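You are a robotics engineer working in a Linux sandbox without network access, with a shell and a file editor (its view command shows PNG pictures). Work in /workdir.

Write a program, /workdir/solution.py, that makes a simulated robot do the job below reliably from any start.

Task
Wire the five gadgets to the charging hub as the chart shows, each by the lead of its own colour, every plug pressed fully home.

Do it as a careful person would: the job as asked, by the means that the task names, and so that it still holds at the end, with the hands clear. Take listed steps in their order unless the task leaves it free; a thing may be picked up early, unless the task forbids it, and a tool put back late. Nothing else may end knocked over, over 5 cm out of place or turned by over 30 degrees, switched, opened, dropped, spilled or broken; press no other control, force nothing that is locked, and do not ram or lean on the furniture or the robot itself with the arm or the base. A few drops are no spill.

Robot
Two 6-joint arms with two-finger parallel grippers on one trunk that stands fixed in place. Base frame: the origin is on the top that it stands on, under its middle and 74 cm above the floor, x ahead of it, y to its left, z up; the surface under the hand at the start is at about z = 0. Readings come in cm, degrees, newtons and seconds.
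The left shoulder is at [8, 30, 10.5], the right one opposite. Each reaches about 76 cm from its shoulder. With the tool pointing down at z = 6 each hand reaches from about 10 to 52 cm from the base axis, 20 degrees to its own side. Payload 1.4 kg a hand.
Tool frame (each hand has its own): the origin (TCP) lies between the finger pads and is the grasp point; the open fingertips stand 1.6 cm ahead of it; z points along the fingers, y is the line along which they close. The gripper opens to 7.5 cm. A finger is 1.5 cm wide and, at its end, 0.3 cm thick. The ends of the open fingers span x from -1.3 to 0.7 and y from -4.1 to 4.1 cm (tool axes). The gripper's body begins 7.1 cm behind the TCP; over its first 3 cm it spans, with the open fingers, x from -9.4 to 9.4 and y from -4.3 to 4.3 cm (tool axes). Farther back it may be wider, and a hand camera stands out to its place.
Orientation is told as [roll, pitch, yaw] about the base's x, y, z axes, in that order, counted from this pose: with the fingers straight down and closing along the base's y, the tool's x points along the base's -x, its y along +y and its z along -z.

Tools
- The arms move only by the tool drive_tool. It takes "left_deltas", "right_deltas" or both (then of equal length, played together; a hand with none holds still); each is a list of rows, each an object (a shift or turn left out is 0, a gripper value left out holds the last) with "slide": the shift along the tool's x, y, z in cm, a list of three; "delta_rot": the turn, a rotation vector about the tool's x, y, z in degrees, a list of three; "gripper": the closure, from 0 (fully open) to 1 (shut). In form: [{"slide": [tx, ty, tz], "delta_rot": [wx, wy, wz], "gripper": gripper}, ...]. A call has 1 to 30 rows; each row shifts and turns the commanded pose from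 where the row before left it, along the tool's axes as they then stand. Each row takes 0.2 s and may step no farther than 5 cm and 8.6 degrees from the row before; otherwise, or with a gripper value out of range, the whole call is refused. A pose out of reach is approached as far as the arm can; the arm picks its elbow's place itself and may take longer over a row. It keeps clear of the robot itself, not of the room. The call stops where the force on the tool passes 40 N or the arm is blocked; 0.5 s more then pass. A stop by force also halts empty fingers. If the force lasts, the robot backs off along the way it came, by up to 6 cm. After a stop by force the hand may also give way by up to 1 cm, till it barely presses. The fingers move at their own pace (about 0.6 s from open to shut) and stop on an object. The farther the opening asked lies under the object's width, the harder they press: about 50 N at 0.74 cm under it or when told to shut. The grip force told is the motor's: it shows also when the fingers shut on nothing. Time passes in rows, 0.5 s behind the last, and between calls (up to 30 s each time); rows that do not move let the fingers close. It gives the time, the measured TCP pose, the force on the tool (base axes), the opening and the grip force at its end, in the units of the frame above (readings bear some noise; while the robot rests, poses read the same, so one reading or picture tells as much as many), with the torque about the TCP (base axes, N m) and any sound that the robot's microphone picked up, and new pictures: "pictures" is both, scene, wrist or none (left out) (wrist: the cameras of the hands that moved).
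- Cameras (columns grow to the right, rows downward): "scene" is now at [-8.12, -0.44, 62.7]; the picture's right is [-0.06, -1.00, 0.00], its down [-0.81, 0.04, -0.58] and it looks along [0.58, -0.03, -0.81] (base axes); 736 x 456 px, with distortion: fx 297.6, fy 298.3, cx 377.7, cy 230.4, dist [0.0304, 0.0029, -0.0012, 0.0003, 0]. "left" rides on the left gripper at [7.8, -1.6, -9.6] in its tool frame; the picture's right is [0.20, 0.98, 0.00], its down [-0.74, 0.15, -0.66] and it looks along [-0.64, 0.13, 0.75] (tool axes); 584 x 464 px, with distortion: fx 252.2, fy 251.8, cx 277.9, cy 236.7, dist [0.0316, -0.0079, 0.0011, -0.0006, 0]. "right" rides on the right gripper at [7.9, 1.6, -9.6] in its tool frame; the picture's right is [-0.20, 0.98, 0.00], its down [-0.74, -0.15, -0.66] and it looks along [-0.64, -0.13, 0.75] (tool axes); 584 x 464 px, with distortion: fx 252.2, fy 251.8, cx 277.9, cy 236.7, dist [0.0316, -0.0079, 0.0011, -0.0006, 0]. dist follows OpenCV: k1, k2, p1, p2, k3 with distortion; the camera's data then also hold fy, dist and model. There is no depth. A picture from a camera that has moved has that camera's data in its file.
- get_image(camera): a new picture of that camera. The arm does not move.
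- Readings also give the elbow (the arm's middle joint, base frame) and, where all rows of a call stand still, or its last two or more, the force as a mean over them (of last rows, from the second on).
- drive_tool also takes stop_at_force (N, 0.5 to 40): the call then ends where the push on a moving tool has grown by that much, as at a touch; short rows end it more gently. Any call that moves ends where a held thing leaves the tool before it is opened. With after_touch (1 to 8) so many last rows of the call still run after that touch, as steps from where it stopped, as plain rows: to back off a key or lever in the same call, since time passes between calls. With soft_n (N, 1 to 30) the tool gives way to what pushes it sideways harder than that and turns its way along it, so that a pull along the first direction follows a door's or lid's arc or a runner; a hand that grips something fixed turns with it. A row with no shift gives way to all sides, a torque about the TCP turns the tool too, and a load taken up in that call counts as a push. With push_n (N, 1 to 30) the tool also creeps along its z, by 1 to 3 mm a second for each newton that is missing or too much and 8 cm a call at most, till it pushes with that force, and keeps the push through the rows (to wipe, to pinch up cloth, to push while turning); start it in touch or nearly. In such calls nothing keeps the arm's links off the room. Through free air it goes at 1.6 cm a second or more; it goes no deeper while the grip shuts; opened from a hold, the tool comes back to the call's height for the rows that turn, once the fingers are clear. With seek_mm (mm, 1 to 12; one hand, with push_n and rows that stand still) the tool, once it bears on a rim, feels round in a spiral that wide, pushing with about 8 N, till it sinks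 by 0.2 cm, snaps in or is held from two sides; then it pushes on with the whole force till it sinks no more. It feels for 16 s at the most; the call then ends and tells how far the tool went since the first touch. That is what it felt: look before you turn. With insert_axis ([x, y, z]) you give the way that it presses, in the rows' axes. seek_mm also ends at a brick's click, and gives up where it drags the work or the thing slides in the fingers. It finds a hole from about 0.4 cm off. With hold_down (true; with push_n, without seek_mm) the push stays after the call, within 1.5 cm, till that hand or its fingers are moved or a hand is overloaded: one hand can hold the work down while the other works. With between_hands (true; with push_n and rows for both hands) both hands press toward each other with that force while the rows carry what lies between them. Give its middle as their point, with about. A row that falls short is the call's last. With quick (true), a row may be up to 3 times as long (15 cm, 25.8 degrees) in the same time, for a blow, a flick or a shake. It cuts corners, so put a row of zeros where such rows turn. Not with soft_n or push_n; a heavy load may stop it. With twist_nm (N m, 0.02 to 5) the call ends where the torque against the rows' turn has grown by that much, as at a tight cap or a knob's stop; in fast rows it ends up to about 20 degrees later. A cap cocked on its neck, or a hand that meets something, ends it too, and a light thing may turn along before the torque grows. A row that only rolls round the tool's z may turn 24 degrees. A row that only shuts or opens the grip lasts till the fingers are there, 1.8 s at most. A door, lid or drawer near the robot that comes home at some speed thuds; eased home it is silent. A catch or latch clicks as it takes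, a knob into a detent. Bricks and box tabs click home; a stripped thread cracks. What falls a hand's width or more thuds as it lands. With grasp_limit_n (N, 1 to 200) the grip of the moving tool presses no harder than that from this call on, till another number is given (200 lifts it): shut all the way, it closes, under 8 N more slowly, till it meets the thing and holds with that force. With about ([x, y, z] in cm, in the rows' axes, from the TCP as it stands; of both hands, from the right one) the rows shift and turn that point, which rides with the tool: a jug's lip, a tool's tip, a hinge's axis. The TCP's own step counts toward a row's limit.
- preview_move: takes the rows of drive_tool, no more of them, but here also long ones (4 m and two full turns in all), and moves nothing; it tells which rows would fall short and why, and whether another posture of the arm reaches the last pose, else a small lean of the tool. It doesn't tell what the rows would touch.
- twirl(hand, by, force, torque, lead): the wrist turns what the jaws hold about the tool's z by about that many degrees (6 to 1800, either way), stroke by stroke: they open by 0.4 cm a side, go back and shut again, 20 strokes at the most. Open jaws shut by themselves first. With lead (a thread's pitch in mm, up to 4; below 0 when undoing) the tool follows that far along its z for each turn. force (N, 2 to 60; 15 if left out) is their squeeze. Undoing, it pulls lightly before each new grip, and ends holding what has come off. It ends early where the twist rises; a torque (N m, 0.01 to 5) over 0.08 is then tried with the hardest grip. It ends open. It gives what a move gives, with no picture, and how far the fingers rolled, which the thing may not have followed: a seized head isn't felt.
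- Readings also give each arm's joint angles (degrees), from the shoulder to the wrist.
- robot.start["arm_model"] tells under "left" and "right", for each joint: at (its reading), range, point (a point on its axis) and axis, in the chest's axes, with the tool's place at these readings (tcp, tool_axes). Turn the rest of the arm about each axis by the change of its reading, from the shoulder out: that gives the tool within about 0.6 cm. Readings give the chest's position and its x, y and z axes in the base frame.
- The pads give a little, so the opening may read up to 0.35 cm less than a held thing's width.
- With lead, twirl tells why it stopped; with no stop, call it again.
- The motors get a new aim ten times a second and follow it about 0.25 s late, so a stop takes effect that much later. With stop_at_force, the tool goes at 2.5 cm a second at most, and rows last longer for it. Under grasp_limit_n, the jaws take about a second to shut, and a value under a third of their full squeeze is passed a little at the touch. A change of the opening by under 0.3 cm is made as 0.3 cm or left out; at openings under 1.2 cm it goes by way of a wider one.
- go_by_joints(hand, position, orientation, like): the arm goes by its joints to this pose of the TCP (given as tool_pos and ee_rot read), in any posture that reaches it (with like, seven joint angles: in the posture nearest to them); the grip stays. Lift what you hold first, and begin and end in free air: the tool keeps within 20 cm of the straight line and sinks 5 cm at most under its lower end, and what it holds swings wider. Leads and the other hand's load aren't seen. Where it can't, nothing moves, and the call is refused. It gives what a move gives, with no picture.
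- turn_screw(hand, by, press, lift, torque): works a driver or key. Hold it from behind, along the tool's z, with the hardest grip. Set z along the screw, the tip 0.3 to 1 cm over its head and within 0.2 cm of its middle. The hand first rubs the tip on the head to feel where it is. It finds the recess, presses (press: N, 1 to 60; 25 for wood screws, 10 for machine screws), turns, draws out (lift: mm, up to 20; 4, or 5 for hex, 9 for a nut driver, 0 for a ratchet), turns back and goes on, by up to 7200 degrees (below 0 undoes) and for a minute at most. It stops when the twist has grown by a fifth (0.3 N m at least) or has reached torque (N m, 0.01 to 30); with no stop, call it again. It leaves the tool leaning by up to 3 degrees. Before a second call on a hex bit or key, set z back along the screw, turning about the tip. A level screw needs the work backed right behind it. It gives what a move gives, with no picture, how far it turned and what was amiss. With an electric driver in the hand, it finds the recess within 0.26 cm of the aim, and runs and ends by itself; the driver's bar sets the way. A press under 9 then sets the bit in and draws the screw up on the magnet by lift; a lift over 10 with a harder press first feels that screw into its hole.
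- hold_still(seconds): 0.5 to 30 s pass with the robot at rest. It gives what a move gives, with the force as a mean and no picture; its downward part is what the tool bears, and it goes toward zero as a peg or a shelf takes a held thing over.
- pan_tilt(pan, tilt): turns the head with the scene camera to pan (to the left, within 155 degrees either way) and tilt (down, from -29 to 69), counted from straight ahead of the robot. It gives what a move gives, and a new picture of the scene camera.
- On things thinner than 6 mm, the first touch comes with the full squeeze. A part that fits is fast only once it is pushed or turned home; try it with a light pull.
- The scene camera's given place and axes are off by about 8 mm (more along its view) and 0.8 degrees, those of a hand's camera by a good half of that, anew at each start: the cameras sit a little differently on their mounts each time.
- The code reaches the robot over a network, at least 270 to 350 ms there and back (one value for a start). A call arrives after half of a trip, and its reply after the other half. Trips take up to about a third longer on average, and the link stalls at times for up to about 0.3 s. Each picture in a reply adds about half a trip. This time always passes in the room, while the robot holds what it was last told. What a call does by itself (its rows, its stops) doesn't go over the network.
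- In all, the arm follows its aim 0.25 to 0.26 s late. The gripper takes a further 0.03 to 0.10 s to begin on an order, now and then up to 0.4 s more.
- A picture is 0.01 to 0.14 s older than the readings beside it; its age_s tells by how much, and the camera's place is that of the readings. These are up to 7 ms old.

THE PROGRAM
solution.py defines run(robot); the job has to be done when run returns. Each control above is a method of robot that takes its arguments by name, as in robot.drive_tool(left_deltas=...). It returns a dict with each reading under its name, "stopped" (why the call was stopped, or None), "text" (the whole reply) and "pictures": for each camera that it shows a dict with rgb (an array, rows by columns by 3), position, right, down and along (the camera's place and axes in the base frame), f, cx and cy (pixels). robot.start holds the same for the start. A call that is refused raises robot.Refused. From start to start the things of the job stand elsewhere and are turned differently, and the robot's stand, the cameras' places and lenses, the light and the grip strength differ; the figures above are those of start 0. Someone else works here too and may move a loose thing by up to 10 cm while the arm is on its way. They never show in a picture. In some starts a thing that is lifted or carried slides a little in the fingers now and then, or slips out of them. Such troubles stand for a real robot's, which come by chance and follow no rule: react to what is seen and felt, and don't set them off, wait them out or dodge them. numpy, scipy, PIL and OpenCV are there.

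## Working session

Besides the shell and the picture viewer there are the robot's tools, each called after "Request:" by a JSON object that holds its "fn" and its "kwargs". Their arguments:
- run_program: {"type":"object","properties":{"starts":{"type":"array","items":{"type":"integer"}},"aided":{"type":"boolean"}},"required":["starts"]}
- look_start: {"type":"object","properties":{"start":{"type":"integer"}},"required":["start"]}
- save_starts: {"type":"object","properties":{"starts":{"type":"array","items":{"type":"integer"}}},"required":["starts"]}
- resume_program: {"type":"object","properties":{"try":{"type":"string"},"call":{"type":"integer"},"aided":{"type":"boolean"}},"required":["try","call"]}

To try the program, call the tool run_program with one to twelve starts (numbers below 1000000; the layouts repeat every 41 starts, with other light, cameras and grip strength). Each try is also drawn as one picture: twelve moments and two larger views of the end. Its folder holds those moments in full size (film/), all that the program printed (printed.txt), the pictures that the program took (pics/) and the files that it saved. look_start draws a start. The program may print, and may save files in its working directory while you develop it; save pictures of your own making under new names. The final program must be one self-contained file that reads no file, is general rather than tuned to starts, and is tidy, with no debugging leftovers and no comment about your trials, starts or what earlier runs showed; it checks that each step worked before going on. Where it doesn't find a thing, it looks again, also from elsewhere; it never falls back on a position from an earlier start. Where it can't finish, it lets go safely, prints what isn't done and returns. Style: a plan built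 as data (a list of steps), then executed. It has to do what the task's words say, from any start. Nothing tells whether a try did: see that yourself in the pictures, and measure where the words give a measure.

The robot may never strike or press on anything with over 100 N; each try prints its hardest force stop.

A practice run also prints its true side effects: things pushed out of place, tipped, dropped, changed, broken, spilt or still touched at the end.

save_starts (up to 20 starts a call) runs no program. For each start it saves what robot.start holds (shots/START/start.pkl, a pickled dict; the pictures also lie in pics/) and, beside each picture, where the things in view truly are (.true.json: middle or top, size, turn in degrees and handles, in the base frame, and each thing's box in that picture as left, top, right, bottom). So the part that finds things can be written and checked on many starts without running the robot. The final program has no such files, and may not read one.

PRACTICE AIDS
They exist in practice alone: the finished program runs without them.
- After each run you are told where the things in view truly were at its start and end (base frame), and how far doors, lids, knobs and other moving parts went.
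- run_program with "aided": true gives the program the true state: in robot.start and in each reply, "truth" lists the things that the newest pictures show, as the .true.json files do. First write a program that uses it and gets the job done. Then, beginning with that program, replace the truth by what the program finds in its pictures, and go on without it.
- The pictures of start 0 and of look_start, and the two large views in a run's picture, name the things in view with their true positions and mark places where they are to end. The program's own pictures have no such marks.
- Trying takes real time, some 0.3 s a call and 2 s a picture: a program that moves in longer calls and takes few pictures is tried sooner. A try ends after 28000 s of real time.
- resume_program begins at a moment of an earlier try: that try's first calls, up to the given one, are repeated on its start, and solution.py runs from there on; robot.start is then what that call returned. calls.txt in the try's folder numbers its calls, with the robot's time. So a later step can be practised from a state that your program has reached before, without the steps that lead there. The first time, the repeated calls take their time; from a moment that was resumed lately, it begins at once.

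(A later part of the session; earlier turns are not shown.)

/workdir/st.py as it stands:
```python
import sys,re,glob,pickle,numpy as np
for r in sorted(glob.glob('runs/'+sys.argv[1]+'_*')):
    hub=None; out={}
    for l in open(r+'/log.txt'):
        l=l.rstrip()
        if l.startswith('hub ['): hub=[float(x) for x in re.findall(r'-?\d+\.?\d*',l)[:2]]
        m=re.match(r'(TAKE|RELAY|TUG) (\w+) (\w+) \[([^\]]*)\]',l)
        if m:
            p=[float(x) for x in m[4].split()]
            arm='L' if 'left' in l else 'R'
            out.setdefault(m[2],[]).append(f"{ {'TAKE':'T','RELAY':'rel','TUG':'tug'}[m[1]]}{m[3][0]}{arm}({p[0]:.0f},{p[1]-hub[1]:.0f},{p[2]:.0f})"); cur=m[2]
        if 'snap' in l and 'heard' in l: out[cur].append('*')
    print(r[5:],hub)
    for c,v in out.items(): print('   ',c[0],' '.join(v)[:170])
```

```bash
cd /workdir && ls runs | tail -15 && python3 st.py 030 && wc -l parts/*
```

```text
028_start187
028_start196
029_start181
030_start183
030_start184
030_start185
030_start186
030_start189
030_start192
030_start194
030_start197
030_start200
030_start201
030_start221
030_start222
030_start183 [47.15, -0.38]
    g ThR(30,-30,68) * TgR(37,-34,19) *
    b TgL(35,28,73) * ThL(31,29,56) *
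    w ThR(34,-9,33) * TgR(37,-16,-8) *
    y TgR(32,2,50) * ThR(26,4,68) *
    r ThR(32,-12,-1)
030_start184 [47.45, 4.58]
    b TgL(36,19,75) * ThL(36,25,29) *
    g TgR(37,-10,22) * ThL(34,-6,19) *
    w ThR(26,-6,22) * TgR(28,-15,-33) tuggR(28,-16,-56) tuggR(28,-16,-56) TgL(28,-12,-74) *
    r TgL(26,35,103) tuggL(26,35,102) tuggL(26,35,110) ThL(30,-3,-28) * TgL(29,-7,-23) *
    y TgR(35,-27,67) * ThR(30,-24,37) *
030_start185 [47.12, -5.48]
    w TgR(37,5,72) * ThR(33,3,65) *
    g ThR(28,-21,79) * relgR(41,-22,33) TgR(35,-27,-2) *
    b TgR(36,28,83) * ThL(32,28,49) *
    r TgL(25,31,51) * relhL(22,35,62) ThR(30,33,36) *
    y TgR(36,-23,59) * ThR(29,-22,44) *
030_start186 [47.13, 24.53]
    g TgR(41,-6,56) * ThL(37,-4,63) *
    b TgL(26,18,-43) * ThL(36,26,35) *
    r relgL(18,24,-106) TgL(37,31,-29) * relhL(17,22,-130) relhL(35,19,-63) relhL(35,19,-66) relhL(35,19,-61) tughL(35,19,-66) relhL(28,19,-98) ThL(35,5,-63) *
    w TgR(23,-3,89) * relhR(18,-3,106) ThL(33,-3,45) *
    y TgR(20,-20,54) * relhR(16,-17,69) ThL(29,-8,44) *
030_start189 [47.3, 4.65]
    b TgL(32,18,56) * ThL(31,29,68) *
    g relgR(40,-31,62) TgR(35,-25,65) * ThR(36,-32,57) *
    w TgR(26,4,68) * ThR(23,3,114) *
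    y ThL(34,8,38) * TgR(37,-0,35) *
    r TgL(31,21,44) * ThL(21,33,78) *
030_start192 [47.32, 44.71]
    g TgL(39,-37,22) * ThL(34,-32,27) *
    y relgL(40,-6,73) relgL(38,-28,-88) relgL(26,-33,-39) TgL(33,-28,-29) * ThL(29,-28,-38) tughL(29,-28,-35) ThL(30,-27,-28) ThL(24,8,104) *
    w ThL(29,4,91) * relgL(36,3,107) TgL(38,2,75) *
    b TgL(32,7,74) * ThL(25,27,81) *
    r TgL(13,22,58) TgL(16,20,60) * tughL(12,24,495) ThL(22,21,134) *
030_start194 [47.26, 4.52]
    r TgL(37,34,82) * ThL(33,36,72) *
    b ThR(30,21,77) ThR(27,21,90)
    w TgR(24,-4,64) ThR(18,0,68) TgR(21,-1,67) TgR(21,-1,65) TgR(21,-1,67) TgR(21,-1,68)
    y relgL(20,-30,-152) relgR(23,-27,66) relhR(23,-28,68) ThR(23,-27,70) ThR(23,-27,72) ThR(23,-27,71) ThR(23,-27,71) ThR(23,-28,71)
030_start197 [47.38, 14.6]
    g TgR(36,-18,-14) * ThL(39,-12,13) *
    w TgR(39,-18,34) * ThL(39,-9,35) *
    y TgL(26,-18,-56) TgR(17,-4,147) TgR(35,-28,-10) * ThL(39,-23,1) *
    r TgL(32,10,57) * relhL(19,21,96) ThL(30,17,30) *
    b TgL(37,23,-26) TgL(39,17,-5) * ThL(39,24,-0) *
030_start200 [47.32, 4.6]
    w relgL(38,-4,117) TgR(27,-7,41) * ThR(26,1,129) *
    g relhR(35,-33,95) tughR(35,-33,102) ThR(28,-28,96) TgR(27,-30,64) * ThR(33,-49,-70) *
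    b TgL(35,18,1) * ThL(36,27,24) *
    r TgL(30,19,55) * ThL(24,29,71) *
    y TgR(34,-21,72) * ThR(28,-20,67) *
030_start201 [47.23, 24.66]
    r TgL(28,33,79) * ThL(20,33,93) *
    b TgL(37,29,54) * ThL(34,32,46) *
    g TgR(36,-27,-19) * ThL(39,-24,-39) *
    w TgR(29,-0,91) * relhR(24,-0,95) ThL(32,-3,63) *
    y TgR(25,-19,59) * relhR(17,-17,73) ThL(29,-16,26) *
030_start221 [47.27, -5.45]
    w TgR(28,-7,47) * relhL(29,-2,141) ThR(35,1,119) *
    g TgR(34,-30,47) * ThR(30,-26,51) *
    b TgR(35,0,101) * ThR(18,21,118) *
    r TgL(34,21,47) * ThL(40,28,-38) relhL(37,29,166) relhR(31,11,164) ThL(30,-1,-108) *
    y relgR(16,-9,89) TgR(32,-17,18) * relhL(12,-9,88) ThR(23,-3,64) ThR(42,5,47) *
030_start222 [47.41, -5.4]
    g TgR(35,-31,60) TgR(37,-39,36) * ThR(29,-30,62) *
    r ThL(38,28,-70) ThL(38,28,-84) ThR(38,-13,-31) * TgL(33,-14,-28) *
    b TgL(34,26,-20) * ThL(37,33,44) *
    w TgR(27,-1,87) * ThR(23,0,99) *
    y TgR(37,-23,50) * ThR(33,-23,30) *
    23 parts/p0_head.py
   177 parts/p1_kin.py
   185 parts/p2_view.py
   371 parts/p3_things.py
   122 parts/p4_faces.py
   282 parts/p5_motion.py
   159 parts/p6_station.py
   252 parts/p7_gadgets.py
   639 parts/p8a_leads.py
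   273 parts/p8b_plugs.py
    76 parts/p9_run.py
  2559 total
```

```bash
cd /workdir && cat parts/p9_run.py parts/p8b_plugs.py
```

```text
# ---------------------------------------------------------------- the plan

@dataclass(frozen=True)
class Step:
    title: str
    action: object
    arguments: tuple = ()


PREPARATION = [Step("fold the arms out of the way", Station.fold_arms),
               Step("find the hub", Station.find_hub),
               Step("read the chart", Station.read_chart),
               Step("calibrate the arms", Station.calibrate),
               Step("find the gadgets and the leads", survey_plugs)]
TIDYING = [Step("draw the leads off the gadgets", free_leads),
           Step("plug in the leads that arch over a gadget", connect_arched),
           Step("stand the gadgets against the rail", stand_gadgets)]
CLOSING = [Step("check that every plug is home", check_plugs),
           Step("take the hands clear", survey_plugs)]
ROUNDS = 3
TRIES = 4


def wiring_plan(station):
    """The plugging steps that are still to do: first for a lead that is begun, then for those nearest to the sockets.

    The gadget's plug lies on the sockets' side of its hairpin.  Taking it first opens the hairpin; the other would flip it over.
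    """
    def rank(colour):
        return not is_begun(station, colour), -max((pose[0] for pose in station.loose[colour].values()), default=0)

    return [Step(f"plug the {colour} lead into {target}", connect, (colour, end)) for colour in sorted(GADGETS, key=rank)
            for end, target in (("gadget", f"the {GADGETS[colour].name}"), ("hub", f"port {station.ports[colour]}"))
            if (colour, end) not in station.plugged]


def works(station, step):
    """Runs a step.  After trouble the hands let go and it is tried again."""
    for _ in range(TRIES):
        try:
            note("STEP", step.title)  #DEV
            step.action(station, *step.arguments)
            return True
        except Trouble as trouble:
            print(f"Could not {step.title}: {trouble}.")
            note("TROUBLE", trouble)  #DEV
            station.let_go()
    return False


def wire(station):
    """Runs the wiring plan, which is put in order anew after every step, and again for what is left.  Gives what stays undone."""
    for _ in range(ROUNDS):
        put_off = []
        for step in TIDYING:
            works(station, step)
        while plan := [step for step in wiring_plan(station) if step not in put_off]:
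            if works(station, plan[0]):
                put_off = [step for step in put_off if step.arguments[0] != plan[0].arguments[0]]
            else:
                put_off.append(plan[0])
        undone = [step for step in CLOSING if not works(station, step)] + wiring_plan(station)
        if not undone:
            break
    return undone


def run(robot):
    station = Station(robot)
    if all(works(station, step) for step in PREPARATION):
        undone = [step.title for step in wire(station)]
    else:
        undone = ["wire the gadgets"]
    print("Not done: " + "; ".join(undone) if undone else "All five gadgets are wired to the hub.")


# ---------------------------------------------------------------- plugging in

FIRM_TILT = 55  # a flatter hand presses harder for the same load on the wrist
FEEL = 2.5
WRIST_LAG = 27.0  # the robot takes an arm for blocked when a joint lags much more than this
SEARCH = ((0, 0), (0, 0), (0, -0.3), (0, 0.3), (0.3, 0), (-0.3, 0), (0, -0.6), (0, 0.6), (0, 0))


class Fitting:
    """A plug in the hand before its socket."""

    def __init__(self, station, arm, colour, end):
        self.station, self.arm, self.colour = station, arm, colour
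        self.shape = plug_shape(colour, end)
        self.body, self.pose, self.socket = station.socket(colour, end)
        self.heading = self.pose[2]
        self.held = held_as_planned(self.shape, tilt_of(arm.pose[1]))
        self.bias = np.zeros(2)  # by how much the tip comes to rest beside its aim
        self.snaps_before = station.snaps

    @property
    def plug(self):
        position, axes = self.arm.pose
        return position + axes @ self.held[0], axes @ self.held[1]

    @property
    def tip(self):
        """Where the metal tip is from the socket's mouth: inward, to the left and up."""
        place, axes = self.plug
        return (place + self.shape.tip * axes[:, 0] - self.socket) @ rz(self.heading)

    @property
    def snapped(self):
        return self.station.snaps > self.snaps_before

    @property
    def gives_way(self):
        """Whether the tip has gone deeper than the socket is, so that the gadget must be sliding."""
        return self.tip[0] > self.shape.tip + 1.2

    @property
    def lookout(self):
        return self.tool(self.shape.tip - STAND_OFF, (0, LOOK_RISE))

    def tool(self, depth, offset=(0, 0)):
        return facing(self.socket, self.heading, self.held, self.shape.tip - depth, *offset)

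    def command(self, depth, offset, force):
        """The joint command that puts the tip there and pushes straight inward with this force."""
        q = self.arm.model.joints(*self.tool(depth, offset - self.bias))
        if q is None:
            raise Trouble(f"the {self.arm.hand} arm cannot reach the socket")
        return q + self.arm.middle_lead + self.arm.model.lead_for_force(q, force * along(self.heading), self.held[0])

    def check_grip(self):
        if abs(self.arm.opening + 0.1 - self.shape.width) > 0.25:
            raise Trouble(f"the {self.colour} plug has slipped")

    def allow_for_droop(self, droop):
        """Takes it that the tip hangs so much lower than the handle's rear, as far as a flatter hand can make up for it."""
        place, axes = self.held
        pitch = np.clip(np.degrees(droop / (self.shape.length + self.shape.tip)), 0, max(FIRM_TILT - tilt_of(axes.T), 0))
        self.held = place + self.shape.length * axes @ (ry(pitch)[:, 0] - along(0)), axes @ ry(pitch)

    def see_plug(self):
        """Finds the handle's rear between the fingers.  If it is high, the cord had lifted it while the nose lay on the table."""
        self.check_grip()
        view, _ = self.arm.look()
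        shift, fit = find_held(view, colour_shares(view, self.socket - [10, 0, 0], 12), self.colour, self.shape, self.plug)
        if fit > 0.35:
            self.held = self.held[0] + self.held[1][:, 1:] @ shift, self.held[1]
            self.allow_for_droop(shift[1] - 0.3)

    def see_socket(self, within):
        """Corrects the socket's place by the lettering round it; False if that is not seen so near its supposed place."""
        view, hidden = self.arm.look()
        place, axes = self.plug
        plugs = [place + block(-3.6, 0, self.shape.width, -0.6, 0.6) @ axes.T, *plugs_in(self.station)]
        shift, fit = find_face(view, hidden | covered(view, plugs, 1), self.body, self.pose)
        note("face", shift, round(float(fit), 2), self.tip)  #DEV
        if fit < 0.45 or np.hypot(*shift[1:]) > within:
            return False
        self.pose, self.socket = self.pose + shift * [1, 1, 0], self.socket + shift * [1, 1, 0]
        self.socket[2] = SOCKET_HEIGHT + shift[2]
        return True

    def touch(self):
        """Sets the tip on the face just above the socket, which tells how deep the plug sits in the fingers."""
        self.arm.move(*self.tool(-1.5), step=1.5, look=True)
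        self.see_socket(0.5)
        self.arm.move(*self.tool(-0.4, (0, 0.45)), step=0.8)
        self.arm.drive([self.command(0, np.array([0, 0.45]), FEEL)], step=0.5)
        for _ in range(3):
            if self.arm.exerted(along(self.heading), self.held[0]) > 0.6 * FEEL:
                break
            self.arm.drive([self.command(self.tip[0] + 0.2, np.array([0, 0.45]), FEEL)], step=0.5)
        self.arm.drive([self.command(self.tip[0], np.array([0, 0.55]), FEEL)], step=0.5, look=True)
        self.see_socket(0.4)
        note("touch", self.tip, self.arm.force)  #DEV
        if abs(self.tip[0]) > 1.3:
            raise Trouble(f"the {self.colour} plug does not meet the {self.body.name} where it should")
        self.held = self.held[0] - self.tip[0] * self.held[1][:, 0], self.held[1]

    def find_mouth(self):
        """Rubs the tip over the face in shrinking circles till it sinks in or no longer follows the circles' centre."""
        last_aim, last_tip = np.zeros(2), np.full(2, np.inf)
        for centre in np.array(SEARCH, float):
            circles = [centre + radius * along(60 * k)[:2] for k, radius in enumerate(np.linspace(0.9, 0.25, 24))]
            self.arm.drive([self.command(0, offset, FEEL) for offset in (*circles, centre)], step=0)
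            note("spiral", centre, self.bias, self.tip, self.arm.force)  #DEV
            caught = distance(centre - self.bias, last_aim) > 0.25 and distance(self.tip[1:], last_tip) < 0.08
            if self.tip[0] > 0.1 or caught:
                return
            last_aim, last_tip = centre - self.bias, self.tip[1:]
            self.bias += 0.8 * (self.tip[1:] - centre)

    def straighten(self):
        """A tip that has found the mouth only with the handle held high droops: the hand turns about it till the plug is level."""
        if self.tip[2] > 0.35:
            self.allow_for_droop(self.tip[2] - 0.2)
            self.arm.drive([self.command(self.tip[0], self.tip[1:], FEEL)], step=0.6)
            note("straightened", tilt_of(self.held[1].T), self.tip)  #DEV

    def press(self):
        """Presses harder and harder, with a wiggle against jamming, till the plug snaps home."""
        per_newton = abs(self.arm.model.lead_for_force(self.arm.q, along(self.heading), self.held[0])).max()
        hardest = min((WRIST_LAG - 1) / per_newton, 28)
        centre, last = 0.5 * self.tip[1:], FEEL
        for force in (11, 17, hardest, hardest):
            depth = self.tip[0] + 0.02 * (force - last) + 0.1
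            self.arm.drive([self.command(depth, centre + 0.5 * along(60 * k)[:2], min(last + 1.5 * k, force))
                            for k in range(12)] + [self.command(depth, centre, force)], step=0)
            note("press", round(force, 1), self.tip, self.arm.force, self.snapped)  #DEV
            last = force
            if self.snapped or self.gives_way:
                break
        self.arm.drive([self.command(self.tip[0] - 0.025 * last, centre, FEEL)], step=2.0)
        note("eased", self.tip, self.arm.force)  #DEV

    def regrip(self):
        """Takes a plug that sticks in its socket anew, with a flatter hand and more of the fingers on it."""
        depth, offset = self.tip[0], self.tip[1:]
        self.arm.drive([self.command(depth, offset + self.bias, 0)], opening=self.shape.width + 0.8, still=2)
        axes = aim(0, FIRM_TILT)
        self.held = (np.array([1.75, 0, 0.9]) + axes @ FINGER_HEEL) @ axes, axes.T
        self.arm.settle(*self.tool(depth, offset), within=0.12, step=1.0)
        self.arm.grip(0)
        self.check_grip()

    def withdraw(self):
        self.arm.drive([self.command(0, self.tip[1:], -12 if self.tip[0] > 0.2 else 0), self.command(-2, np.zeros(2), 0)], step=1.5)
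        self.arm.move(*self.tool(-STAND_OFF), step=1.5)

    def release(self):
        self.arm.drive([self.command(self.tip[0], self.tip[1:] + self.bias, 0)], opening=self.shape.width + 1.2, still=3)
        position, axes = self.arm.pose
        lifted = position + 3 * UP - 0.5 * along(self.heading), axes
        self.arm.follow(self.arm.straight(lifted) + self.arm.straight((position + 7 * UP - 4 * along(self.heading), axes), lifted),
                        step=1.5)


def insert(station, arm, colour, end):
    fitting = Fitting(station, arm, colour, end)
    carry_plug(station, arm, fitting.lookout)
    if not fitting.see_socket(1.4):
        raise Trouble(f"the {fitting.body.name} is no longer where it was")
    arm.move(*viewpoint(arm, fitting.socket, fitting.heading, fitting.held), step=2.0, look=True)
    fitting.see_plug()
    with contextlib.suppress(Trouble):
        fitting.touch()
        fitting.find_mouth()
        fitting.straighten()
        fitting.press()
        if not (fitting.snapped or fitting.gives_way) and fitting.tip[0] > 0.2:
            fitting.regrip()
            fitting.press()
    if not fitting.snapped:
        fitting.withdraw()
        raise Trouble(f"the {colour} plug does not go into the {fitting.body.name}")
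    station.plugged.append((colour, end))
    fitting.release()


def press_again(station, colour, end):
    """Takes a plug in its socket once more and presses it.  Gives False if it is not there."""
    station.survey()
    for arm in arms_for_socket(station, colour, end)[:1]:
        fitting = Fitting(station, arm, colour, end)
        arm.travel(arm.model.joints(*fitting.lookout), station.room(), opening=fitting.shape.width + 1.2, look=True)
        fitting.see_socket(1.4)
        for rise in (2.5, 0):
            arm.settle(*fitting.tool(fitting.shape.tip - 0.4, (0, rise)), within=0.12, step=1.5)
        arm.grip(0)
        note("AGAIN", colour, end, arm.opening)  #DEV
        there = arm.opening > 0.8
        if there:
            with contextlib.suppress(Trouble):
                fitting.press()
        fitting.release()
        return there
    return True


def make_handy(station, colour, end, pose):
    """Shifts a plug toward where it can be taken from behind, by the gentlest means at hand.  Gives False if there is none."""
    if pose is None or was_missed(station, colour, pose):
        return tug(station, colour, end)
    return (relay(station, colour, end, pose, (0, 9, -9))
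            or abs(pose[2]) > 100 and relay(station, colour, end, pose, (0, 9, -9), part_way=True)
            or tug(station, colour, end) or relay(station, colour, end, pose, (17, -17)))


def make_ready(station, colour, end):
    """Looks round and, if this socket is out of place or out of reach, stands its gadget or all of them against the rail."""
    survey_plugs(station)
    for colours in ([colour], GADGETS):
        moved = end == "gadget" and not stands_at(station, colour, slots(station)[colour], 1.5)
        if moved or not arms_for_socket(station, colour, end):
            with contextlib.suppress(Trouble):
                stand_gadgets(station, colours)
            station.let_go()
            survey_plugs(station)


def connect(station, colour, end):
    """Plugs one end of a lead into its socket; if need be, the plug is first laid where it can be taken from behind."""
    lay_outs = 0 if is_begun(station, colour) or is_arched(station, colour) else 2
    for _ in range(6):
        make_ready(station, colour, end)
        pose, arms = station.loose[colour].get(end), arms_for_socket(station, colour, end)
        if not arms:
            raise Trouble(f"no arm gets at the {end}'s socket for the {colour} lead")
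        arms = [arm for arm in arms if pose is not None and can_take(arm, pose, plug_hold(), station.room(floor=-5), 4)]
        handy = arms and not was_missed(station, colour, pose)
        if pose is not None and lay_outs: note("STATE", colour, pose, bool(handy), round(float(crowding(station, colour, pose, BY_HANDLE, 2.0)), 2), would_kink(station, colour, end, pose), is_crossed(station, colour), station.loose[colour].get(other_end(end)))  #DEV
        if lay_outs and not (handy and lies_well(station, colour, end)) and lay_out(station, colour, end):
            lay_outs -= 1
            continue
        if not handy and make_handy(station, colour, end, pose):
            continue
        if not arms:
            raise Trouble(f"no hand can get at the {colour} plug for the {end}")
        note("TAKE", colour, end, pose, arms[0].hand)  #DEV
        if take_plug(station, arms[0], colour, end, pose, plug_hold()):
            return insert(station, arms[0], colour, end)
        station.on_top = None
        plan = plan_relay(station, colour, end, pose, [(arms[0], plug_hold())], stretch=True)
        if lay_outs or not plan:
            station.misses.append((colour, pose))
            station.let_go()
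        else:
            note("STRETCH", plan[3])  #DEV
            lay_down(station, colour, end, *plan)
    raise Trouble(f"the {colour} plug does not lie as it should")


def connect_arched(station):
    """Plugs in the leads that arch over a gadget as they lie.  Once it is down, the arch would roll the plug onto its edge."""
    for colour in GADGETS:
        if not is_begun(station, colour) and is_arched(station, colour):
            stand_gadgets(station, [colour])
            connect(station, colour, "gadget")


def check_plugs(station):
    """Every plug that goes home snaps and every one that comes loose pops: as many as were plugged in must be home."""
    for plug in station.plugged[::-1]:
        if station.snaps - station.pops < len(station.plugged) and not press_again(station, *plug):
            station.plugged.remove(plug)
    if station.snaps - station.pops < len(station.plugged):
        raise Trouble("a plug was heard to come loose and has not snapped back")
```

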